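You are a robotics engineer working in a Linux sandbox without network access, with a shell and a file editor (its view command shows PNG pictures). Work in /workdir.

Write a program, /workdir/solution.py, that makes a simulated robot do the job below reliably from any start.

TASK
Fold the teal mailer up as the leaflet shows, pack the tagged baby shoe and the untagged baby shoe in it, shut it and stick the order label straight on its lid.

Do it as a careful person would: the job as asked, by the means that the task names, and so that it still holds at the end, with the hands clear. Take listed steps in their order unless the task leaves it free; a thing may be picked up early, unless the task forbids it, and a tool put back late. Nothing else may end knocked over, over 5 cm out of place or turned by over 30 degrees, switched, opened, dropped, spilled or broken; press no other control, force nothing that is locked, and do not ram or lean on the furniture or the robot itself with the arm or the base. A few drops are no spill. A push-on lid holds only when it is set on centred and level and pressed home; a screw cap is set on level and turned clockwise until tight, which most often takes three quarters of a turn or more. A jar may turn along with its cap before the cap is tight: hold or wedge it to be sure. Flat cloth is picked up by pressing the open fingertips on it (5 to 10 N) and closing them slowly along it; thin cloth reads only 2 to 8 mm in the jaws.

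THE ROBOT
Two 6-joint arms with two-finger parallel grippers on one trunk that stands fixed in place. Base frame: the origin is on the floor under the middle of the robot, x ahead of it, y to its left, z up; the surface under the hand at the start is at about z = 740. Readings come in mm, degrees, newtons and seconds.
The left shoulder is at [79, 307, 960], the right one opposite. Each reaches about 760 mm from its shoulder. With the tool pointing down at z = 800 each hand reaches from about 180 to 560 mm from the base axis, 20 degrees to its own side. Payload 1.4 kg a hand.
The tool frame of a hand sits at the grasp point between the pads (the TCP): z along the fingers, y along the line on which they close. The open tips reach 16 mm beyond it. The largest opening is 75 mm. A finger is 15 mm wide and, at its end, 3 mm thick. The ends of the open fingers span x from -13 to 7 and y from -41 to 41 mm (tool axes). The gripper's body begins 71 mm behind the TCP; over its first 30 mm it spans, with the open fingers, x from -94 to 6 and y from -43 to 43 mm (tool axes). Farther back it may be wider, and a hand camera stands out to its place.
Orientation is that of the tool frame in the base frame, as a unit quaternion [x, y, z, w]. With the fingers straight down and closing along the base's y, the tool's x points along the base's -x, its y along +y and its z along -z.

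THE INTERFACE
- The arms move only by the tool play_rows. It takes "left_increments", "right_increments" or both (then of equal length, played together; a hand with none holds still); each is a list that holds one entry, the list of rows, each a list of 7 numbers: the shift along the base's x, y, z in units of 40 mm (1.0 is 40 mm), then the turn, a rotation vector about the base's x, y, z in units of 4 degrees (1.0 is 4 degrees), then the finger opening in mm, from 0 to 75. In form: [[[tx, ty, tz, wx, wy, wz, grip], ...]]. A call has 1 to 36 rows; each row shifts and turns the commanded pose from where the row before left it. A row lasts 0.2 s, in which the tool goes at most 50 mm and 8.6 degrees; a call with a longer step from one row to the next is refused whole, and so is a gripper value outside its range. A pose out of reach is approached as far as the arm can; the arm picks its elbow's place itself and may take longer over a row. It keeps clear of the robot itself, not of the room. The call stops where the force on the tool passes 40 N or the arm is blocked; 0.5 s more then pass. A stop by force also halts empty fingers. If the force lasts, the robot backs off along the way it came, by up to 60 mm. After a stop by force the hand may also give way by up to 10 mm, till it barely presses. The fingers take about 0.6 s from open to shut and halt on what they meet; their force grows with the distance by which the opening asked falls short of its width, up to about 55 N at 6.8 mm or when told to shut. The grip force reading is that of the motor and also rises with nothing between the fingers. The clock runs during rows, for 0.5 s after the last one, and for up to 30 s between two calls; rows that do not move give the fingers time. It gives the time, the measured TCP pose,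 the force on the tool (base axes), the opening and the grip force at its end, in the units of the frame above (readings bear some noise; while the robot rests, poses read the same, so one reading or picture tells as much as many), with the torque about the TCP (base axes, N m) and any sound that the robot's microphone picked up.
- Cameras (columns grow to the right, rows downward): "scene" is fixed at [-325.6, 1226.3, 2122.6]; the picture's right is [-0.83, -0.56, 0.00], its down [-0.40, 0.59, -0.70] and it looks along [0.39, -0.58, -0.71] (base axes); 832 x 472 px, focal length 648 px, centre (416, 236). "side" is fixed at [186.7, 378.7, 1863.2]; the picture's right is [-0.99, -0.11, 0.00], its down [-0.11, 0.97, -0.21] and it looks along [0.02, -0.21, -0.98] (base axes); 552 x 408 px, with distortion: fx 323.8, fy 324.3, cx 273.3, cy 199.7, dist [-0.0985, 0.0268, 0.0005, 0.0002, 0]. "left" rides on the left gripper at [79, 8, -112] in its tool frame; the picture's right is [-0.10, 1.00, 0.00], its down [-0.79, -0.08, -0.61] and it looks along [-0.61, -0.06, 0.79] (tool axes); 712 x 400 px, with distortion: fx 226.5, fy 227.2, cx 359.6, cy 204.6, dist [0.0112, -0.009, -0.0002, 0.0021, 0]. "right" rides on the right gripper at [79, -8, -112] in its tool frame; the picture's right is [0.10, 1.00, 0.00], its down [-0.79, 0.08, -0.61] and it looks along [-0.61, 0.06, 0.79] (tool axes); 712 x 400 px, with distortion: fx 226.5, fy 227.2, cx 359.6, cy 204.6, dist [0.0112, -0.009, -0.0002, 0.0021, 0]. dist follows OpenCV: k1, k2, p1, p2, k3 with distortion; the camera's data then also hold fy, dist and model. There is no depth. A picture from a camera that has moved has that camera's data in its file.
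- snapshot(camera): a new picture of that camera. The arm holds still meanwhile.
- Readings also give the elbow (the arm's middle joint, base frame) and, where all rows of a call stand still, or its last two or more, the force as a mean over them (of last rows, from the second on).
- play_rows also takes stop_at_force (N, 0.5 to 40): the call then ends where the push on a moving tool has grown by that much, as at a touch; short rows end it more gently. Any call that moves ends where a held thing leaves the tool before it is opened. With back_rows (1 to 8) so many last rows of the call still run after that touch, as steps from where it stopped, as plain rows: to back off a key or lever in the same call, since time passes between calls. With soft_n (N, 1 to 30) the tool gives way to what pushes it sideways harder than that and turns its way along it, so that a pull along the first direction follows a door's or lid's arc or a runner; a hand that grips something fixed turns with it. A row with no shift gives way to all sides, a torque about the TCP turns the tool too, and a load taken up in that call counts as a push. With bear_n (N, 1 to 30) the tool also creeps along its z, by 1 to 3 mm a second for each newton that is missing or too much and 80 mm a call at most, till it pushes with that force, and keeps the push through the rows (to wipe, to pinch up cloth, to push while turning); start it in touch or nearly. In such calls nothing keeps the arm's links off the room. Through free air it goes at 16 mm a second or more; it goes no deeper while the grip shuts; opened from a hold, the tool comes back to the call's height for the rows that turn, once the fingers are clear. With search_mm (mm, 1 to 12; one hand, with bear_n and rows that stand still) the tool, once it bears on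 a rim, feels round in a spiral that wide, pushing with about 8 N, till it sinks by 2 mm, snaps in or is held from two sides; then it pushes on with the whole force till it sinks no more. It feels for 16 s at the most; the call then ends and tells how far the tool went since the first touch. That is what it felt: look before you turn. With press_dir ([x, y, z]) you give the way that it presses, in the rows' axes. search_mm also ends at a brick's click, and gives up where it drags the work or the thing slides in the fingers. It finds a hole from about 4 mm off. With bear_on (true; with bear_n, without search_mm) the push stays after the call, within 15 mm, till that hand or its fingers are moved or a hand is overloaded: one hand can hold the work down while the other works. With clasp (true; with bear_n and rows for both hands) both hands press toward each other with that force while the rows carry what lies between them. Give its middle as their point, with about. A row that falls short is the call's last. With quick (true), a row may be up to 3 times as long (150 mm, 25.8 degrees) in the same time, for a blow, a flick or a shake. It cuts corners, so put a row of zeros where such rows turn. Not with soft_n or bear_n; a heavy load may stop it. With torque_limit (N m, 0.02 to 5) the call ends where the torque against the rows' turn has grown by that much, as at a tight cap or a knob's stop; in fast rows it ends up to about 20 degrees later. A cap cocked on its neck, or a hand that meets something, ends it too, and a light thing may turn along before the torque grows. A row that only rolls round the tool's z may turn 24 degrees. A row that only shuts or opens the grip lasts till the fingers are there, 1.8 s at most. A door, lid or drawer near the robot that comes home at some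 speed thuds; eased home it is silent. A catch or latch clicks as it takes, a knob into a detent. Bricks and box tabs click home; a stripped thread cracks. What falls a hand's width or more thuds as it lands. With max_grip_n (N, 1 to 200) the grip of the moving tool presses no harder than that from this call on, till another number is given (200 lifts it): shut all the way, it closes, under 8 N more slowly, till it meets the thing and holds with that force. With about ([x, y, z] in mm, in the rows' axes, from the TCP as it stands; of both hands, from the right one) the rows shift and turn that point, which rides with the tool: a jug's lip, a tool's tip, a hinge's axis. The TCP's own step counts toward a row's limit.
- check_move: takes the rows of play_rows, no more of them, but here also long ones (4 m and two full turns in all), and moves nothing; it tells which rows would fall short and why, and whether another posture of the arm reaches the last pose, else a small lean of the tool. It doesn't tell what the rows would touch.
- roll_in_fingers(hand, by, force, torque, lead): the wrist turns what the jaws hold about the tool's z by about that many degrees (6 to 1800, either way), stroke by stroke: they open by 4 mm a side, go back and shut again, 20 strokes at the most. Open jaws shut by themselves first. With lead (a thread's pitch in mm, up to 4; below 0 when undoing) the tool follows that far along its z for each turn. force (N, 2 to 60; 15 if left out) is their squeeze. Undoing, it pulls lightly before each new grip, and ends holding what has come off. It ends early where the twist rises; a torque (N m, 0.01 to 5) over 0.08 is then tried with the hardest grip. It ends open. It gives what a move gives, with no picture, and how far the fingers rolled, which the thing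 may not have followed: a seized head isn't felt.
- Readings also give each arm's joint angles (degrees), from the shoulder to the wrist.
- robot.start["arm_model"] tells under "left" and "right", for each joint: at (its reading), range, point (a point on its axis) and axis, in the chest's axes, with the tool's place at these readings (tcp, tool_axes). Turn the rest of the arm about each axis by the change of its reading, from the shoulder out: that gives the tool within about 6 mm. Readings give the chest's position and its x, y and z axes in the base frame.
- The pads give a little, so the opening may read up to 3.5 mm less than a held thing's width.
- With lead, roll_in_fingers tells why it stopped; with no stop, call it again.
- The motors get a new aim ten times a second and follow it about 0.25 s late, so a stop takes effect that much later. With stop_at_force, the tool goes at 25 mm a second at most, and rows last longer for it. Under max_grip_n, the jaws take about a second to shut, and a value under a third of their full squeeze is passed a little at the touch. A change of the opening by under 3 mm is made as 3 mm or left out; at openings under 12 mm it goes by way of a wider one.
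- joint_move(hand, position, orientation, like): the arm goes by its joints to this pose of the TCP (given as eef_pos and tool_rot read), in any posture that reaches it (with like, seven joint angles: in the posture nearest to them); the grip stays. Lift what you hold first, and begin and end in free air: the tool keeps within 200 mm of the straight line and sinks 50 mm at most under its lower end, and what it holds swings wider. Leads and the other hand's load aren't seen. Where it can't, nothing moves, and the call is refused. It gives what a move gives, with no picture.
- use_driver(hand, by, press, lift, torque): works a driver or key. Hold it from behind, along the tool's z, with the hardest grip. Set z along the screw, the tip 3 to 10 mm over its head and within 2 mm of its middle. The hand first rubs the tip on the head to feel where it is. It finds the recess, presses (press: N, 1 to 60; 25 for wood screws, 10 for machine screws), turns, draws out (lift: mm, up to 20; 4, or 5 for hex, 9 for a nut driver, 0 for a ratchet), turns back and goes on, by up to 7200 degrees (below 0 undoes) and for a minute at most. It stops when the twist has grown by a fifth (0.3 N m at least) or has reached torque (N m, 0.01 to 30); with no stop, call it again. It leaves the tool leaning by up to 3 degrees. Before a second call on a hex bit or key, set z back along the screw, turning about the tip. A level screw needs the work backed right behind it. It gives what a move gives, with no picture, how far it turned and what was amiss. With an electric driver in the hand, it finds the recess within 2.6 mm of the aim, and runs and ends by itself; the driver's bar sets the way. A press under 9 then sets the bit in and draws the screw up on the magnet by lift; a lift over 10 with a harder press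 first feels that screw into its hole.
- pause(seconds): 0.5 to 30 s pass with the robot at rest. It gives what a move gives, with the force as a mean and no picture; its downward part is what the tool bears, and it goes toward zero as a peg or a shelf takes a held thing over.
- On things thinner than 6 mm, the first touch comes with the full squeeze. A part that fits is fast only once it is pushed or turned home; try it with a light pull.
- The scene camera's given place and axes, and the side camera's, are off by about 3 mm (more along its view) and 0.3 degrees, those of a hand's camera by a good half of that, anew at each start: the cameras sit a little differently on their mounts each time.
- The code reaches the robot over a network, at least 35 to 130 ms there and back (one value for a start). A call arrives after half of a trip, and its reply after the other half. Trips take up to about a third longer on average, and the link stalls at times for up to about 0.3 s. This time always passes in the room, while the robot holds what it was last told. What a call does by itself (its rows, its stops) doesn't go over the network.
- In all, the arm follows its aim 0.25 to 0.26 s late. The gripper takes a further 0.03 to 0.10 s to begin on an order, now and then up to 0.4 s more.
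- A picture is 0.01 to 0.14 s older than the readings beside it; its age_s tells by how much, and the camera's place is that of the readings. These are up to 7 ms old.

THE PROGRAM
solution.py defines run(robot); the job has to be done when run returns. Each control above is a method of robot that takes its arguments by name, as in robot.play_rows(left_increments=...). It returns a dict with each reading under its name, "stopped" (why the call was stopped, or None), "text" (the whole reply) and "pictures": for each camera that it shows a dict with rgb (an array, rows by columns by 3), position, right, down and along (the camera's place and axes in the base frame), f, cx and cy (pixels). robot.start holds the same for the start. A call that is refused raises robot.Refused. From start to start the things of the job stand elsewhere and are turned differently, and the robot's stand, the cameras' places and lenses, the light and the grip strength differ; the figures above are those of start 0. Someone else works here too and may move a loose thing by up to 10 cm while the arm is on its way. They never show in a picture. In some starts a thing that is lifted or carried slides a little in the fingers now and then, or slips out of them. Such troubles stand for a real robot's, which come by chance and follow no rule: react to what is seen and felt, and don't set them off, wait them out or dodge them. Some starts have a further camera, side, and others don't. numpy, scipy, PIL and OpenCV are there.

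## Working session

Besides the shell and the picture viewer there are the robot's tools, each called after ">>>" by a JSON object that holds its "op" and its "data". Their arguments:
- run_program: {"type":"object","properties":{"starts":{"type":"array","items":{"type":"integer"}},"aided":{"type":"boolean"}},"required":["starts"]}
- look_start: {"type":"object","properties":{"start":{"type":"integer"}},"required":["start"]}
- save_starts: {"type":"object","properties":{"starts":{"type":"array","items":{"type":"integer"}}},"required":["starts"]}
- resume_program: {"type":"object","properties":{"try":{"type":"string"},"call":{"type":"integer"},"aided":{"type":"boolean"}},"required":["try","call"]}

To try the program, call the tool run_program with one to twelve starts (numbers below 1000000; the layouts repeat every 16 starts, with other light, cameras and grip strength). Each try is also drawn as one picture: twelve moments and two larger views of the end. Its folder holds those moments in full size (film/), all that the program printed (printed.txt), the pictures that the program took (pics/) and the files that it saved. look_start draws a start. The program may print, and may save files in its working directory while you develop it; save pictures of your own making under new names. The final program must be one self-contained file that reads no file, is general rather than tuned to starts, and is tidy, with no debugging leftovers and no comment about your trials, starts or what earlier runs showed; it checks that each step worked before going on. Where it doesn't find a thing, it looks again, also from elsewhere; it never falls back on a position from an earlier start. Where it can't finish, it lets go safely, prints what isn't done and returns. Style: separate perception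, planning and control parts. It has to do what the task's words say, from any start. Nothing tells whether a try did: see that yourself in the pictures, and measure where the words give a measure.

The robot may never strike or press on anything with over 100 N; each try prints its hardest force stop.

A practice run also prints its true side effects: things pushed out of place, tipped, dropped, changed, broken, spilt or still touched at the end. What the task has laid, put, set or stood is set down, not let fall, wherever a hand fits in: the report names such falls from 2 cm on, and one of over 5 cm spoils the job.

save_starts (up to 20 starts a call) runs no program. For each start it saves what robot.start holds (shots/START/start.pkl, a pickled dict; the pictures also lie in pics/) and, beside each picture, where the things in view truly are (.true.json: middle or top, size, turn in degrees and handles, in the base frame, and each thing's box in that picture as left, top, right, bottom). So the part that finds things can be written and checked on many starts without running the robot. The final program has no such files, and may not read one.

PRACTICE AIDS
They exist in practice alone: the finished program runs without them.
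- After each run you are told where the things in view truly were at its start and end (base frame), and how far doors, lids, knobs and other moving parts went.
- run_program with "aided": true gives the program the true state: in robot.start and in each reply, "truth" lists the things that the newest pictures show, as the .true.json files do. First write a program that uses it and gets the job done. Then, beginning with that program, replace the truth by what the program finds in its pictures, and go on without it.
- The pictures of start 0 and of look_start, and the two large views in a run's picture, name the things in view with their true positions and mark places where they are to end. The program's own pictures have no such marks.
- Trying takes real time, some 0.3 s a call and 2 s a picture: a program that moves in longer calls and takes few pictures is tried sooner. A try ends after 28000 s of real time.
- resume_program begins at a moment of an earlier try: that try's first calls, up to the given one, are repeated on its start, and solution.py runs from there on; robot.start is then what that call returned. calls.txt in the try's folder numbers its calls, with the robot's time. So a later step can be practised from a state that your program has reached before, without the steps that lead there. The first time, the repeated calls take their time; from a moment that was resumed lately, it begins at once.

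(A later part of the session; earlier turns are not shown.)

```bash
cd /workdir && cat src/f_job.py
```

```text
# =============================================================================
# The job
# =============================================================================

class Job(Worker):
    """The steps. Each starts from what it sees and raises Failed unless it sees or feels that it worked."""

    TRIES = 5

    def __init__(self, robot):
        super().__init__(robot)
        self.sessions = []
        self.stances, self.locked = {}, set()
        self.stance = self.lid_side = self.lid = self.label_grip = self.carried = None

    # ----- Getting to know the room and the arms -----

    def picture_from(self, hand, way):
        """A picture from a waypoint, or from as near to it as the hand gets."""
        with contextlib.suppress(Failed):
            self.travel(hand, way)
            self.rig.grip(hand, way.opening, rows=1)
        return self.rig.snapshot(hand)

    def look_round(self, what, find, pictures=None):
        """Looks from more and more places until the thing is found."""
        pictures = pictures or [self.rig.snapshot(camera) for camera in ("scene", *HANDS)]
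        found = find(pictures)
        for hand, way in viewpoints():
            if found is None:
                pictures.append(self.picture_from(hand, way))
                found = find(pictures)
        check(found is not None, f"{what} is not in sight")
        return found

    def find_mailer(self):
        pictures = [self.rig.develop(camera, self.rig.robot.start) for camera in ("scene", *HANDS)]
        for picture in pictures[1:]:
            calibrate_fingers(self.rig.models[picture.camera], [picture])
        self.mailer = Mailer(self.look_round("the mailer", find_blank, pictures))

    def calibrate(self, heights, count):
        """Learns the arms' errors from views of the blank; a first and a last view show whether it lay still."""
        first, second = HANDS
        self.rest(second)
        pictures = [self.rig.snapshot(second)]
        for hand in HANDS:
            self.rest(OTHER[hand])
            for way in calibration_ways(self.rig.models[hand], self.rig.develop(hand, self.rig.robot.start),
                                        self.mailer.frame, self.obstacles(), heights, count, self.rig[hand].aim):
                pictures.append(self.picture_from(hand, way))
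        pictures.append(self.rig.snapshot(first))
        views = [(picture, *view) for picture in pictures if (view := view_of_blank(picture, self.mailer.frame))]
        check(views, "the blank's outline is not to be seen")
        seen = views[-1][0].pose @ invert(views[-1][1])
        self.mailer = Mailer(planar(*seen[:2, 3], heading(seen)))
        check(all(sum(view[0].camera == hand for view in views) >= 3 for hand in HANDS), "too few views of the blank")
        models = copy.deepcopy(self.rig.models)
        frame, misfit = calibrate_arms(models, self.sessions + [(self.mailer.frame, views)])
        check(misfit < 4.0, "the views of the blank do not agree")
        self.sessions.append((frame, views))
        self.mailer = Mailer(frame)
        for hand, model in self.rig.models.items():
            own = [view[0] for view in views if view[0].camera == hand]
            model.adopt(models[hand].params)
            calibrate_fingers(model, own)
            self.rig.gains[hand] = np.median([picture.gain for picture in own], axis=0)

    def survey_room(self):
        pictures = [self.picture_from(hand, way) for hand in HANDS[::-1] for way in (outward_way(hand), rest_way(hand))]
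        pictures.append(self.rig.snapshot("scene"))
        earlier = [view[0] for view in self.sessions[-1][1]]
        for picture in earlier:
            picture.register(self.rig.models)
        outline, leaflet_foot = find_table(pictures + earlier)
        label = self.look_round("the label", lambda seen: find_feeder(seen, outline), pictures)
        self.room = Room(outline, leaflet_foot, label)
        self.find_loose_shoes(2, pictures)

    def find_loose_shoes(self, count, pictures=None):
        def find(seen):
            shoes = [shoe for shoe in find_shoes(seen, self.room.outline, 2) if not self.is_packed(shoe)]
            return shoes[:count] if len(shoes) >= count else None

        self.room.shoes = self.look_round("a shoe", find, pictures)

    def is_packed(self, shoe):
        inside = (np.abs(apply(invert(self.mailer.frame), shoe[:3, 3])[:2]) < (SIDE_X, WALL_Y)).all()
        return inside and self.mailer.folds["left inner"] > 60

    # ----- Bringing the mailer where the hands can work on it -----

    def choose_flat_stance(self):
        def effort(side):
            distance, angle = gap(self.mailer.frame, stances[side].frame)
            return stances[side].least + distance / 40 + angle / 8

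        stances = {side: Stance(first_folds(side) + [BackWall(side)], self.mailer, FACING_AWAY + 90 * SIDE[side],
                                self.room, self.rig.models) for side in HANDS}
        self.lid_side = min(HANDS, key=effort)
        self.stances["blank"] = stances[self.lid_side]

    def choose_box_stances(self):
        self.stances |= plan_stances(EARS + OUTER_WALLS + INNER_WALLS + [Packing(self.room.shoes)], self.mailer,
                                     FACING_AWAY, self.room, self.rig.models)

    def choose_closing_stance(self):
        options = []
        for cost, grip in plan_label_grips(self.room.label, self.room, self.rig.models):
            for lid in Lid(grip.helper), Lid(grip.hand):
                if not options or cost < min(option[0] for option in options) - 10:
                    stance = Stance([lid, grip], self.mailer, FACING_AWAY, self.room, self.rig.models)
                    options.append((cost + stance.least, grip, lid, stance))
        _, self.label_grip, self.lid, self.stances["lid"] = min(options, key=lambda option: option[0])

    def take_stance(self, name):
        """Moves the mailer, and any shoe in its way, until it lies about as well as planned for a move."""
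        stance = self.stances[name]
        tolerance = 40.0 if stance is self.stance else 10.0
        for moves in range(8):
            if stance.cost(self.mailer.frame) < stance.least + (6 + 5 * moves if moves else tolerance):
                self.stance = stance
                return self.clear_shoes(stance.room_needed())
            route = plan_route(self.mailer, stance.frame, self.room)
            self.clear_shoes(np.vstack([stance.room_needed(), room_on_route(self.mailer, route)]))
            (self.carry if self.mailer.folds["front"] > 55 else self.slide)(route)
        raise Failed("the mailer will not go where the hands can work on it")

    def clear_shoes(self, needed):
        for index, shoe in enumerate(self.room.shoes):
            if Blocks([shoe_box(shoe)]).clearance(needed) < 12:
                spots = plan_parking(shoe, self.room.shoe_boxes(without=shoe), needed, self.room, self.rig.models)
                grip = self.pick_shoe(index, spots)
                self.put_shoe(grip, spots[grip.hand])
                self.room.shoes.insert(index, spots[grip.hand])

    def slide(self, route):
        stroke = plan_stroke(route, self.room, self.rig.models)
        for hand in HANDS:
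            self.travel(hand, stroke.way(hand, 0).lifted(70))
        if self.look(*HANDS) > 25:
            return
        self.rig.move([(100, {hand: [stroke.way(hand, 0).lifted(20)] for hand in HANDS}),
                       (50, {hand: stroke.landing(hand) for hand in HANDS}),
                       (90, {hand: stroke.sliding(hand) for hand in HANDS})])
        self.mailer = self.mailer.moved_to(stroke.goal)
        self.look(*HANDS)

    def carry(self, route):
        """Draws the mailer along by its front wall."""
        hand, astride, frames = plan_carry(self.mailer, route, self.room, self.rig.models)
        self.rest(OTHER[hand])
        self.approach(hand, astride.lifted(60), doubtful={"front": (50, 92)})
        self.work(hand, (80, astride))
        self.pinch(hand, "the front wall")
        self.go(hand, (100, *[astride.opened(0).on(frame) for frame in frames]))
        self.mailer = self.mailer.moved_to(frames[-1])
        self.rig.settle(hand, within=3, tries=1)
        self.rig.grip(hand, astride.opening)
        self.work(hand, (120, astride.lifted(70)))
        self.look(hand)

    def pinch(self, hand, what):
        check(0.6 < self.rig.grip(hand, 0, max_grip_n=200) < 5, f"{what} is not between the fingers")

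    # ----- Folding -----

    def raise_edge(self, flap):
        """Prises a flap up until its edge stays clear of the table; gives the flap's slope."""
        hand, holder = flap.hand, flap.holder
        self.approach(hand, flap.hover, holder, flap.doubtful)
        for attempt in range(4):
            if flap.slope(self.mailer) < flap.ENOUGH:
                overhangs = self.room.support(apply(self.mailer.frame, flap.edge)) < 3
                self.work(holder.hand, (60, holder.braced(3 * flap.inward)))
                landing = flap.landing(overhangs, attempt)
                self.work(hand, (120, landing[0].lifted(20)), (60, landing[0].lifted(4)), (30, *landing),
                          (20, *flap.catching(overhangs, attempt)))
                radius = np.clip(flap.radius(self.in_mailer(hand)), flap.length - 6, flap.length + 6)
                self.work(hand, (40, *flap.lifting(radius)), (100, *flap.leaving(radius)))
                self.work(holder.hand, (60, holder.braced(0 * Z)))
                self.expect(flap.prised)
                self.look(hand, doubtful=flap.doubtful)
        check(flap.slope(self.mailer) >= flap.ENOUGH, "the edge slips off the finger")
        return flap.slope(self.mailer)

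    def fold_flap(self, number):
        flap = first_folds(self.lid_side)[number]
        self.take_stance("blank")
        start = min(self.raise_edge(flap), 80)
        behind = flap.behind(start)[0]
        self.work(flap.hand, (120, behind.lifted(40)), (70, behind), (45, *flap.sweeping(start)),
                  (100, *flap.returning()))
        self.expect({flap.name: flap.rest})
        self.look(flap.hand, doubtful={flap.name: (-3, 105)})
        check(self.mailer.folds[flap.name] > flap.rest - 14, "it has sprung back")

    def fold_back_wall(self):
        move = BackWall(self.lid_side)
        self.take_stance("blank")

        def astride():
            return move.way(self.mailer.folds["back"], self.mailer.folds["lid"], 0, 32)

        self.approach(move.hand, astride().lifted(70), move.holder, {"back": (0, 80), "lid": (-80, 0)})
        self.rig.settle(move.hand)
        self.work(move.hand, (80, astride()))
        self.pinch(move.hand, "the wing")
        self.work(move.hand, (60, *move.folding(self.mailer.folds["back"])), (80, *move.returning()))
        self.rig.grip(move.hand, 40)
        self.work(move.hand, (100, move.returning()[-1].opened(40).lifted(70)))
        self.expect(move.RESULT)
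        self.look(move.hand, doubtful={"back": (0, 90), "lid": (-90, 0)})
        check(self.mailer.folds["back"] > 46, "it has sprung back")

    def fold_ear(self, ear):
        hand = ear.hand
        self.take_stance(ear.name)

        def astride():
            return ear.astride(self.mailer.folds[ear.wall], self.mailer.folds[ear.name])

        self.approach(hand, astride()[0].lifted(60), ear.holder)
        opened, shut = astride()
        self.work(hand, (80, opened), (40, shut))
        self.pinch(hand, "the ear")
        self.work(hand, (100, *ear.twisting(self.mailer.folds[ear.name]), *ear.returning()))
        self.rig.grip(hand, 36, rows=2)
        self.work(hand, (120, ear.returning()[-1].opened(36).lifted(60)))
        self.expect({ear.name: 81})
        self.look(hand, doubtful={ear.name: (-15, 95)})
        check(self.mailer.folds[ear.name] > 62, "it has sprung back")

    def raise_outer_wall(self, wall):
        hand = wall.hand
        self.take_stance(wall.name)
        self.raise_edge(wall)
        shape = side_shape(self.mailer, hand)
        self.work(hand, (100, *wall.reaching(*shape)), (50, *wall.gathering(*shape)))
        self.pinch(hand, "the inner wall")
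        raising = wall.raising(shape[0])
        self.work(hand, (65, *raising))
        self.rig.grip(hand, 30, rows=2)
        self.work(hand, (120, raising[-1].opened(30).lifted(35), wall.viewpoint))
        self.expect(wall.result)
        self.look(hand, doubtful={wall.name: (0, 80)})
        check(self.mailer.folds[wall.name] > 38, "it has sprung back")

    def hold_walls_upright(self, move):
        hand = move.hand
        self.approach(hand, move.pinch(90, 54, wall=72), doubtful={"front": (55, 92)})
        self.work(hand, (100, move.pinch(opening=54, wall=self.mailer.folds["front"])), (40, move.pinch(opening=8)))
        self.pinch(hand, "the front wall")
        self.work(hand, (40, move.pinch(), move.pinch(force=7)))
        self.expect({"front": 90} | {f"{side} front ear": 87 for side in HANDS})
        self.approach(move.helper, move.on_ear(30).lifted(70), doubtful={"back": (44, 90)})
        lean = 93 - self.mailer.folds["back"]
        self.work(move.helper, (120, move.on_ear(lean).lifted(15)))
        self.rig.settle(move.helper)
        self.work(move.helper, (30, *move.drawing(max(lean, 18))))
        self.work(move.helper, (40, *move.bearing(self.in_mailer(move.helper))))
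        self.expect({"back": 91} | {f"{side} back ear": 87 for side in HANDS})
        self.work(hand, (120, move.pinch(), *[move.pinch(opening=20)] * 2, move.pinch(110, 20)))

    def lock_side(self, wall):
        hand, clicks = wall.hand, self.rig.clicks
        if hand in self.locked:
            return
        self.take_stance(wall.name)
        if wall.uprights:
            self.hold_walls_upright(wall.uprights)
        self.approach(hand, wall.hover, wall.holder, {f"{hand} outer": (15, 75)})
        shape = side_shape(self.mailer, hand)
        self.work(hand, (120, *wall.reaching(*shape)), (50, *wall.raising(*shape)), (40, *wall.rolling()))
        try:
            for squeeze, force in ((7, 18), (4, 26), (25, 26)):
                if self.rig.clicks < clicks + 2:
                    self.work(hand, (30, *[wall.clamp()] * 4), max_grip_n=200)
                    self.rig.grip(hand, 0, rows=2, max_grip_n=squeeze)
                    self.work(hand, (30, wall.clamp(6), wall.clamp(force)))
            self.work(hand, (100, wall.astride(13, 6), *[wall.astride(13, 18)] * 2, wall.astride(85, 18)), max_grip_n=200)
        finally:
            if self.rig.clicks >= clicks + 2:
                self.locked.add(hand)
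            self.expect(wall.result if hand in self.locked else wall.sprung)
        if hand not in self.locked:
            self.approach(hand, wall.hover, doubtful={f"{hand} outer": (12, 90), f"{hand} inner": (0, 100)})
            raise Failed("the tabs did not click into their slots")

    # ----- Packing -----

    def pick_shoe(self, index, spots):
        """Takes a shoe up; gives the grip."""
        for _ in range(4):
            shoe = self.room.shoes[index]
            obstacles = Blocks(STAND + self.room.fixtures() + self.room.shoe_boxes(without=shoe) + self.mailer.boxes())
            grip = plan_shoe_grip(shoe, spots, obstacles, self.rig.models)
            self.rest(OTHER[grip.hand])
            self.travel(grip.hand, grip.take(shoe).lifted(80))
            others = [other for other in self.room.shoes if other is not shoe]
            seen = find_shoe_near(self.rig.snapshot(grip.hand), shoe, others)
            if seen is None or self.is_packed(seen):
                self.find_loose_shoes(len(self.room.shoes))
                continue
            self.room.shoes[index] = seen
            if np.dot(gap(seen, shoe), (1, 1)) > 25:
                continue
            self.go(grip.hand, (100, grip.take(seen).lifted(45)), (70, grip.take(seen)))
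            self.rig.grip(grip.hand, 0, rows=6, max_grip_n=18)
            self.go(grip.hand, (80, grip.take(seen).opened(0).lifted(35)))
            if self.holds_shoe(grip.hand):
                self.carried = (grip, self.room.shoes.pop(index))
                self.loads[grip.hand] = grip.load()
                return grip
            self.rig.grip(grip.hand, grip.OPENING, max_grip_n=200)
        raise Failed("the shoe will not be picked up")

    def holds_shoe(self, hand):
        return 15 < self.rig[hand].width < 60

    def put_shoe(self, grip, spot, height=35.0):
        hand, put = grip.hand, grip.put(spot)
        self.travel(hand, put.lifted(height))
        self.rig.settle(hand)
        if self.holds_shoe(hand):
            self.go(hand, (70, put.lifted(10)), (40, put))
        self.carried = None
        del self.loads[hand]
        if not self.holds_shoe(hand):
            self.rig.grip(hand, grip.OPENING, max_grip_n=200)
            self.find_loose_shoes(len(self.room.shoes) + 1)
            raise Failed("the shoe has slipped out")
        opening = self.rig[hand].width + 8
        self.rig.grip(hand, opening, max_grip_n=200)
        self.go(hand, (90, put.opened(opening).lifted(height + 25)))

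    def let_go(self):
        """A shoe that is still in a hand is put back first."""
        if self.carried:
            grip, origin = self.carried
            with contextlib.suppress(Failed):
                self.put_shoe(grip, origin)
                self.room.shoes.append(origin)
        super().let_go()

    def pack_shoe(self, y):
        self.take_stance("shoes")
        index = int(np.argmin([gap(shoe, self.mailer.frame)[0] for shoe in self.room.shoes]))
        grip = self.pick_shoe(index, box_spots(self.mailer.frame, y))
        self.travel(grip.hand, grip.put(box_spots(self.mailer.frame, y)[grip.hand]).lifted(80))
        self.look(grip.hand)
        self.put_shoe(grip, box_spots(self.mailer.frame, y)[grip.hand], 80)
        if not shoe_lies_at(self.rig.snapshot(grip.hand), self.mailer.frame @ shift(y=y)):
            self.find_loose_shoes(len(self.room.shoes) + 1)
            raise Failed("the shoe is not in the box")

    # ----- Shutting and labelling -----

    def raise_lid(self):
        lid = self.lid
        hand, helper = lid.hand, lid.helper
        self.approach(helper, lid.pinch(85, 30), doubtful={"lid": (-80, 60)})
        self.rig.settle(helper, within=2)
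        self.work(helper, (60, lid.pinch(opening=30)))
        self.pinch(helper, "the front wall")
        self.work(helper, (40, lid.pinch(force=4)))
        ajar = max(lid.UPRIGHT, lid.ajar(self.mailer))
        self.travel(hand, lid.push(ajar, share=0, off=14, aside=100).on(self.mailer.frame))
        self.work(hand, (100, lid.push(ajar, share=0, off=14)), (70, *lid.raising(ajar)))
        self.work(helper, (100, *lid.unpinching()))
        self.expect({"lid": 90 - lid.UPRIGHT})
        check(self.look(helper, doubtful={"lid": (-40, 30)}) < 25, "the mailer has slid away")

    def shut_lid(self):
        lid = self.lid
        hand, helper = lid.hand, lid.helper
        self.take_stance("lid")
        self.raise_lid()
        ajar = min(lid.UPRIGHT + 5, lid.ajar(self.mailer))
        self.work(helper, (120, lid.guide(ajar, 88, off=25)))
        self.rig.move([(40, {who: [way.on(self.mailer.frame) for way in ways] for who, ways in lid.tucking(ajar).items()})])
        self.work(hand, (30, *lid.closing()))
        self.expect(lid.RESULT)
        height = apply(self.in_mailer(hand), TIP)[2]
        self.work(hand, (30, lid.push(0, share=0), lid.push(0, share=0, off=15)), (100, lid.push(0, share=0, off=60)))
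        self.look(*HANDS, doubtful={"lid": (-20, 93)})
        check(height < BOX_HEIGHT + 7 and self.mailer.folds["lid"] > 74, "the lid does not go down")

    def hover_at_label(self):
        grip = self.label_grip
        for _ in range(3):
            expected = self.room.label
            self.travel(grip.hand, grip.hover().on(expected))
            self.rig.settle(grip.hand, within=1)
            seen = find_label(self.rig.snapshot(grip.hand), expected)
            if seen is None:
                self.rest(grip.hand)
                near = expected[:2, 3] + rectangle(-150, 150, -150, 150)
                self.room.label = self.look_round("the label", lambda pictures: find_feeder(pictures, near))
            else:
                self.room.label = seen
                if np.dot(gap(seen, expected), (1, 1)) < 14:
                    return
        raise Failed("the label is not where it seemed to be")

    def pick_label(self):
        grip, hand = self.label_grip, self.label_grip.hand
        if hand in self.loads:
            self.travel(hand, grip.peeling()[-1].on(self.room.label))
        else:
            self.hover_at_label()
            self.go(hand, (50, grip.reaching()), frame=self.room.label)
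            self.rig.settle(hand, within=1)
            self.go(hand, (20, *grip.scooping()), frame=self.room.label, max_grip_n=200)
            self.rig.grip(hand, 0)
            self.loads[hand] = grip.load()
            self.go(hand, (50, *grip.peeling()), frame=self.room.label)
        if find_label(self.rig.snapshot(hand), self.room.label) is not None:
            del self.loads[hand]
            raise Failed("the label has stayed on the feeder")

    def label_slip(self):
        """How the label lies in the fingers, against how it should; the helper's camera looks at it."""
        grip = self.label_grip
        for viewpoint in grip.viewpoints():
            self.approach(grip.helper, viewpoint)
            expected = self.rig[grip.hand].tool @ grip.label_in_tool()
            seen = find_label(self.rig.snapshot(grip.helper), expected)
            if seen is not None:
                slip = invert(expected) @ seen
                return shift(*slip[:2, 3]) @ turn(Z, heading(slip))
        check(self.rig[grip.hand].width > 0, "the label is not between the fingers")
        return np.eye(4)

    def stick_label(self):
        grip = self.label_grip
        hand, steady, press = grip.hand, grip.steadying(), grip.press(0, 15, 12)
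        if hand not in self.loads:
            return
        hover = grip.laying()[0].lifted(30)
        self.travel(hand, hover.on(self.mailer.frame @ LABEL_PLACE))
        self.rig.settle(hand, within=1)
        spot = LABEL_PLACE @ invert(self.label_slip())
        self.approach(grip.helper, steady.hover)
        self.bear_down(steady)
        self.look(*HANDS)
        frame = self.mailer.frame @ spot
        self.go(hand, (40, hover.lifted(-20)), frame=frame)
        self.rig.settle(hand, within=1)
        del self.loads[hand]
        self.go(hand, (30, *grip.laying()), frame=frame)
        self.work(grip.helper, (50, steady.landing[0], steady.landing[0].lifted(8), press.landing[0].lifted(8),
                                *press.landing))
        self.go(hand, (40, *grip.unsticking()), (20, grip.withdrawing()[0]), (50, grip.withdrawing()[1]), frame=frame)

    def smooth_label(self):
        """Dabs the label down all over, which also presses the lid home, and looks at both."""
        grip, hand = self.label_grip, self.label_grip.helper
        self.rest(grip.hand)
        self.approach(hand, grip.press(0, 0, 0).hover, doubtful={"lid": (60, 93)})
        for spot in ((0, 33), (-18, 5), (18, 5), (0, -10), (-17, -32), (17, -32)):
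            dab = grip.press(*spot, 8)
            self.work(hand, (80, dab.landing[0].lifted(10 + 120 * cosd(min(90, self.mailer.folds["lid"])))),
                      (40, *dab.landing, dab.landing[0].lifted(10)))
        self.work(hand, (100, dab.hover.lifted(30)))
        self.expect(Lid.RESULT)
        self.look(hand, doubtful={"lid": (60, 93)})
        check(self.mailer.folds["lid"] > 85, "the lid has come up again")
        check(find_label(self.rig.snapshot(hand), self.mailer.frame @ LABEL_PLACE) is not None,
              "the label is not on the lid")

    def withdraw(self):
        for hand in HANDS:
            self.rest(hand)

    STEPS = (
        ("find the mailer", find_mailer),
        ("calibrate the arms", calibrate, (150, 205), 5),
        ("survey the table", survey_room),
        ("choose a place for the blank", choose_flat_stance),
        ("lay the blank ready", take_stance, "blank"),
        ("calibrate the arms again", calibrate, (70, 130), 6),
        ("fold the front wall", fold_flap, 0),
        ("fold the first lid wing", fold_flap, 1),
        ("fold the second lid wing", fold_flap, 2),
        ("fold the tuck flap", fold_flap, 3),
        ("fold the back wall", fold_back_wall),
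        ("choose places for the box", choose_box_stances),
        ("turn the mailer", take_stance, EARS[0].name),
        ("fold the right front ear", fold_ear, EARS[0]),
        ("fold the right back ear", fold_ear, EARS[1]),
        ("fold the left front ear", fold_ear, EARS[2]),
        ("fold the left back ear", fold_ear, EARS[3]),
        ("raise the right outer wall", raise_outer_wall, OUTER_WALLS[0]),
        ("raise the left outer wall", raise_outer_wall, OUTER_WALLS[1]),
        ("lock the right side", lock_side, INNER_WALLS[0]),
        ("lock the left side", lock_side, INNER_WALLS[1]),
        ("pack the first shoe", pack_shoe, Packing.ROWS[0]),
        ("pack the second shoe", pack_shoe, Packing.ROWS[1]),
        ("choose a place for shutting", choose_closing_stance),
        ("set the box ready", take_stance, "lid"),
        ("shut the lid", shut_lid),
        ("take the label", pick_label),
        ("stick the label on", stick_label),
        ("press the label and the lid down", smooth_label),
        ("withdraw the hands", withdraw))

    def persist(self, name, step, *arguments):
        """Tries a step several times, letting go in between; tells whether it was done."""
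        for _ in range(self.TRIES):
            try:
                step(self, *arguments)
                return True
            except (Failed, self.rig.robot.Refused, ValueError, cv2.error) as trouble:
                print(f"Trouble trying to {name}: {trouble}.")
                self.let_go()
        return False


def run(robot):
    job = Job(robot)
    for number, step in enumerate(Job.STEPS):
        if not job.persist(*step):
            print("Not done:", "; ".join(name for name, *_ in Job.STEPS[number:]) + ".")
            return
    print("The mailer is folded, packed, shut and labelled.")
```

```bash
cd /workdir && cat src/e_control.py
```

```text
# =============================================================================
# Control
# =============================================================================

def check(condition, trouble):
    if not condition:
        raise Failed(trouble)


def pushing_torque(hand, way):
    """Joint torques for a push, lessened where the soft joints would trail the command too far."""
    q = inverse(hand, way.tool)
    torque = joint_torque(hand, q, way.point, way.push)
    lead = gap(forward(hand, q), forward(hand, q + torque / Arm.STIFFNESS))[0]
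    return torque * min(1.0, Arm.LONGEST_LEAD / (lead + 1e-6))


class Arm:
    """What is known of one arm: its model, its readings and what it was last told."""

    FRICTION = np.array([0.3, 0.4, 0.35, 0.38, 0.44, 0.38])
    FRICTION_PER_LOAD = np.array([0.04, 0.055, 0.06, 0.15, 0.25, 0.15])
    STIFFNESS = np.radians([80.0, 80.0, 80.0, 10.0, 10.0, 10.0])
    LONGEST_LEAD = 92.0

    def __init__(self, hand, start):
        self.hand = hand
        self.reading = start
        tool = pose(np.array(start["arm_model"][hand]["tool_axes"]).T, start[hand + "_eef_pos"])
        self.model = ArmModel(hand, invert(tool) @ Picture(hand, start["pictures"][hand], {}).pose)
        self.opening = min(75.0, self.width)
        self.rebase()
        self.unsure = False

    def read_pose(self):
        return pose(Rotation.from_quat(self.reading[self.hand + "_tool_rot"]).as_matrix(),
                    self.reading[self.hand + "_eef_pos"])

    def posture(self):
        q = inverse(self.hand, self.read_pose())
        return q, gravity_torque(self.hand, q), q - inverse(self.hand, self.command)

    @property
    def tool(self):
        """Where the fingers truly are."""
        return self.model.tool(self.posture())

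    @property
    def goal(self):
        """Where the fingers were last sent."""
        return self.model.tool_at(self.aim)

    @property
    def width(self):
        return self.reading[self.hand + "_width"]

    @property
    def force(self):
        return np.array(self.reading[self.hand + "_force"])

    def command_for(self, q, opening, torque):
        """Commanded pose that sends the joints to q with this torque, their friction made up for."""
        self.slack = np.clip(self.slack + (q - self.aim) / 0.2, -1, 1)
        self.trim = self.trim * np.exp(-np.abs(q - self.aim) / 8)
        self.aim, self.opening, self.torque = q, opening, torque
        friction = self.FRICTION + self.FRICTION_PER_LOAD * np.abs(torque - gravity_torque(self.hand, q))
        wanted = q + friction * self.slack + self.trim + torque / self.STIFFNESS
        return forward(self.hand, np.clip(wanted, JOINT_RANGE[:, 0] + 0.5, JOINT_RANGE[:, 1] - 0.5))

    def row_to(self, command):
        step = (command[:3, 3] - self.command[:3, 3]) / 40
        twist = spin_vector(command[:3, :3] @ self.command[:3, :3].T) / 4
        self.command = command
        return [float(v) for v in (*step, *twist, np.clip(self.opening, 0, 75))]

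    def rebase(self):
        """After a stop the robot's command is about where the arm stands."""
        self.command, self.unsure = self.read_pose(), True
        self.aim = self.posture()[0]
        self.trim, self.slack, self.torque = np.zeros((3, 6))


class Rig:
    """Both arms: moves through true poses, and pictures with true camera poses."""

    def __init__(self, robot):
        self.robot = robot
        self.arms = {hand: Arm(hand, robot.start) for hand in HANDS}
        self.models = {hand: arm.model for hand, arm in self.arms.items()}
        self.gains = {}
        self.clicks = 0

    def __getitem__(self, hand):
        return self.arms[hand]

    def take(self, reply):
        for arm in self.arms.values():
            arm.reading = reply
        self.clicks += str(reply.get("heard", "")).count("click")
        return reply

    def develop(self, camera, reply):
        picture = Picture(camera, reply["pictures"][camera],
                          {hand: (arm.posture(), arm.width) for hand, arm in self.arms.items()})
        picture.register(self.models)
        gain = self.gains[camera] if camera in self.gains else white_balance(picture)
        if gain is not None:
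            picture.gain = gain
        return picture

    def snapshot(self, camera):
        return self.develop(camera, self.robot.snapshot(camera=camera))

    def play(self, tracks, **options):
        """Plays lists of (joint angles, opening, torque), one per hand.

        Any stop relaxes both arms, so the idle one is told its push again. A card that slides
        out from between the jaws is no reason to stop: the rest of the track is played."""
        idle = {hand: [(arm.aim, arm.opening, arm.torque)] for hand, arm in self.arms.items()
                if hand not in tracks and arm.torque.any()}
        rows, steps = {hand: [] for hand in tracks}, []
        for index, step in enumerate(zip(*tracks.values())):
            legs = {hand: (self[hand].command, self[hand].command_for(*aim)) for hand, aim in zip(tracks, step)}
            count = int(np.ceil((np.array([gap(*leg) for leg in legs.values()]) / (49.0, 8.5)).max() + 1e-9))
            for hand, leg in legs.items():
                rows[hand] += [self[hand].row_to(blend(*leg, (i + 1) / count)) for i in range(count)]
            steps += [index] * count
        for first in range(0, len(steps), 36):
            batch = {hand + "_increments": [rows[hand][first:first + 36]] for hand in rows}
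            reply = self.take(self.robot.play_rows(**batch, **options))
            if reply["stopped"] or "out of reach" in reply["text"]:
                for hand in HANDS if reply["stopped"] else tracks:
                    self[hand].rebase()
                row = re.search(r"row (\d+).*held thing", reply["stopped"] or "")
                if not row:
                    raise Failed(f"a move was cut short ({reply['stopped'] or 'out of reach'})")
                if idle:
                    self.play(idle)
                done = steps[min(first + int(row.group(1)), len(steps) - 1)]
                return self.play({hand: track[done:] for hand, track in tracks.items()}, **options)

    def move(self, legs, **options):
        """Plays legs, each a speed (mm/s) and a list of waypoints for each hand; the hands keep in step."""
        tracks = {hand: [] for hand in legs[0][1]}
        last = {hand: (self[hand].goal, self[hand].opening, self[hand].torque) for hand in tracks}
        for speed, paths in legs:
            for ways in zip(*paths.values()):
                ends = {hand: (way.tool, way.opening, pushing_torque(hand, way)) for hand, way in zip(paths, ways)}
                gaps = np.array([(*gap(last[hand][0], ends[hand][0]),
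                                  np.abs((ends[hand][2] - last[hand][2]) / Arm.STIFFNESS).max())
                                 for hand in paths]).max(axis=0)
                count = int(max(1, np.ceil(gaps / (0.2 * speed, min(6.0, 0.08 * speed), 1.5)).max()))
                for hand, t in itertools.product(paths, np.arange(1, count + 1) / count):
                    tool = blend(last[hand][0], ends[hand][0], t)
                    q = self.models[hand].reach(tool)
                    if np.dot(gap(tool, self.models[hand].tool_at(q)), (1, 1)) > 25:
                        raise Failed(f"the {hand} hand cannot reach where it is needed")
                    tracks[hand].append((q, *(a + t * (b - a) for a, b in zip(last[hand][1:], ends[hand][1:]))))
                last = ends
        self.play(tracks, **options)

    def grip(self, hand, opening, rows=3, **options):
        self.play({hand: [(self[hand].aim, opening, self[hand].torque)] * rows}, **options)
        return self[hand].width

    def settle(self, *hands, within=1.5, tries=3):
        """Trims the commands of free hands until they rest where they were sent."""
        for _ in range(tries):
            off = [self[hand] for hand in hands if gap(self[hand].tool, self[hand].goal)[0] > within]
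            if not off:
                break
            for arm in off:
                error = arm.aim - arm.posture()[0]
                behind = error * arm.slack > 0
                arm.trim = np.clip(arm.trim + np.where(behind, 0.9, 0.3) * error, -2.0, 2.0)
                arm.slack = np.where(np.abs(error) > 0.12, np.sign(error), arm.slack)
            self.play({arm.hand: [(arm.aim, arm.opening, arm.torque)] for arm in off})

    def find_command(self, hand):
        """A free hand arrives from either side; the mean of where it stops tells what the robot's command is."""
        arm, reached = self[hand], []
        aim, arm.trim = arm.aim, np.zeros(6)
        for sign in (1, -1):
            self.play({hand: [(aim + sign * off, arm.opening, np.zeros(6)) for off in (3, 3, 2, 1, 0, 0)]})
            reached.append(arm.posture()[0])
        found, meant = forward(hand, np.mean(reached, axis=0)), forward(hand, aim)
        arm.command = pose(found[:3, :3] @ meant[:3, :3].T @ arm.command[:3, :3],
                           arm.command[:3, 3] + found[:3, 3] - meant[:3, 3])


NO_LOAD = np.zeros((0, 4))


class Worker:
    """The robot together with what it knows of the mailer and the room."""

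    def __init__(self, robot):
        self.rig = Rig(robot)
        self.mailer, self.room = None, Room()
        self.presses, self.loads = {}, {}

    def obstacles(self):
        return Blocks([TABLE] + STAND + self.room.fixtures() + self.room.shoe_boxes()
                      + (self.mailer.boxes() if self.mailer else []))

    def here(self, hand):
        return Way(self.rig[hand].goal, self.rig[hand].opening)

    def in_mailer(self, hand):
        """Where a hand truly is, in the mailer's frame."""
        return invert(self.mailer.frame) @ self.rig[hand].tool

    def go(self, hand, *legs, frame=np.eye(4), **options):
        """Follows legs, each a speed and the waypoints, which lie in the given frame."""
        self.rig.move([(speed, {hand: [way.on(frame) for way in ways]}) for speed, *ways in legs], **options)

    def work(self, hand, *legs, **options):
        self.go(hand, *legs, frame=self.mailer.frame, **options)

    def travel(self, hand, way, make_way=True):
        """Goes to a waypoint through free air; the other hand makes way if it is idle."""
        arm, other = self.rig[hand], self.rig[OTHER[hand]]
        if arm.unsure:
            arm.unsure = False
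            self.rest(hand, make_way)
            self.rig.find_command(hand)
        if arm.torque.any():
            self.go(hand, (100, self.here(hand)), (60, self.here(hand).lifted(12)))
        self.presses.pop(hand, None)
        steps, gap_to_other = plan_travel(arm.model, self.here(hand), way, self.obstacles(),
                                          spheres_at(other.hand, self.here(other.hand)), self.loads.get(hand, NO_LOAD))
        check(np.dot(gap(arm.model.tool_at(steps[-1][0]), way.tool), (1, 0.6)) < 25,
              f"the {hand} hand cannot reach where it is needed")
        if gap_to_other < 20 and make_way and not other.torque.any() and not self.is_resting(other.hand):
            self.rest(other.hand, make_way=False)
            return self.travel(hand, way, make_way=False)
        check(gap_to_other > -3 or self.is_resting(hand, way), "the arms are in each other's way")
        self.rig.play({hand: [(q, opening, np.zeros(6)) for q, opening in steps]})

    def is_resting(self, hand, way=None):
        return gap((way or self.here(hand)).tool, rest_way(hand).tool)[0] < 30

    def rest(self, hand, make_way=True):
        if not self.is_resting(hand):
            self.travel(hand, rest_way(hand).opened(0 if hand in self.loads else 75), make_way)

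    def look(self, *hands, doubtful=None):
        """Brings the mailer's model up to date from the hands' cameras; gives how far the mailer had moved."""
        tracker = MailerTracker([self.rig.snapshot(hand) for hand in hands])
        before, doubtful = self.mailer, doubtful or {}
        found = tracker.fit(before, doubtful)
        if not tracker.explains(*found):
            found = max(found, tracker.fit(tracker.find_again(before), doubtful), key=lambda fit: tracker.score(fit[0]))
        if not tracker.explains(*found):
            raise Failed("the mailer does not look as it should")
        self.mailer = found[0]
        return np.dot(gap(before.frame, self.mailer.frame), (1, 2))

    def expect(self, folds):
        self.mailer = self.mailer.with_folds(folds)

    def approach(self, hand, way, holder=None, doubtful=None):
        """Brings a hand to a waypoint at the mailer and the holder down on it, and looks whether it has moved."""
        self.travel(hand, way.on(self.mailer.frame))
        lands = holder is not None and not np.array_equal(self.presses.get(holder.hand), holder.spot)
        if lands:
            self.travel(holder.hand, holder.hover.on(self.mailer.frame))
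        if self.look(hand, *[OTHER[hand]] * lands, doubtful=doubtful) > 25:
            raise Failed("the mailer was not where it had been")
        if lands:
            self.bear_down(holder)
            self.look(hand)

    def bear_down(self, press):
        self.work(press.hand, (100, press.landing[0].lifted(15)), (40, *press.landing))
        self.presses[press.hand] = press.spot

    def let_go(self):
        """Both hands relax, open a little unless they carry something, and rise clear."""
        for hand in sorted(HANDS, key=lambda hand: self.rig[hand].torque.any()):
            arm = self.rig[hand]
            try:
                if hand not in self.loads:
                    self.rig.play({hand: [(arm.posture()[0], min(75.0, arm.width + 14), np.zeros(6))] * 3},
                                  max_grip_n=200)
                self.rest(hand)
            except Failed as trouble:
                print(f"The {hand} hand could not withdraw: {trouble}.")
        self.presses.clear()
```

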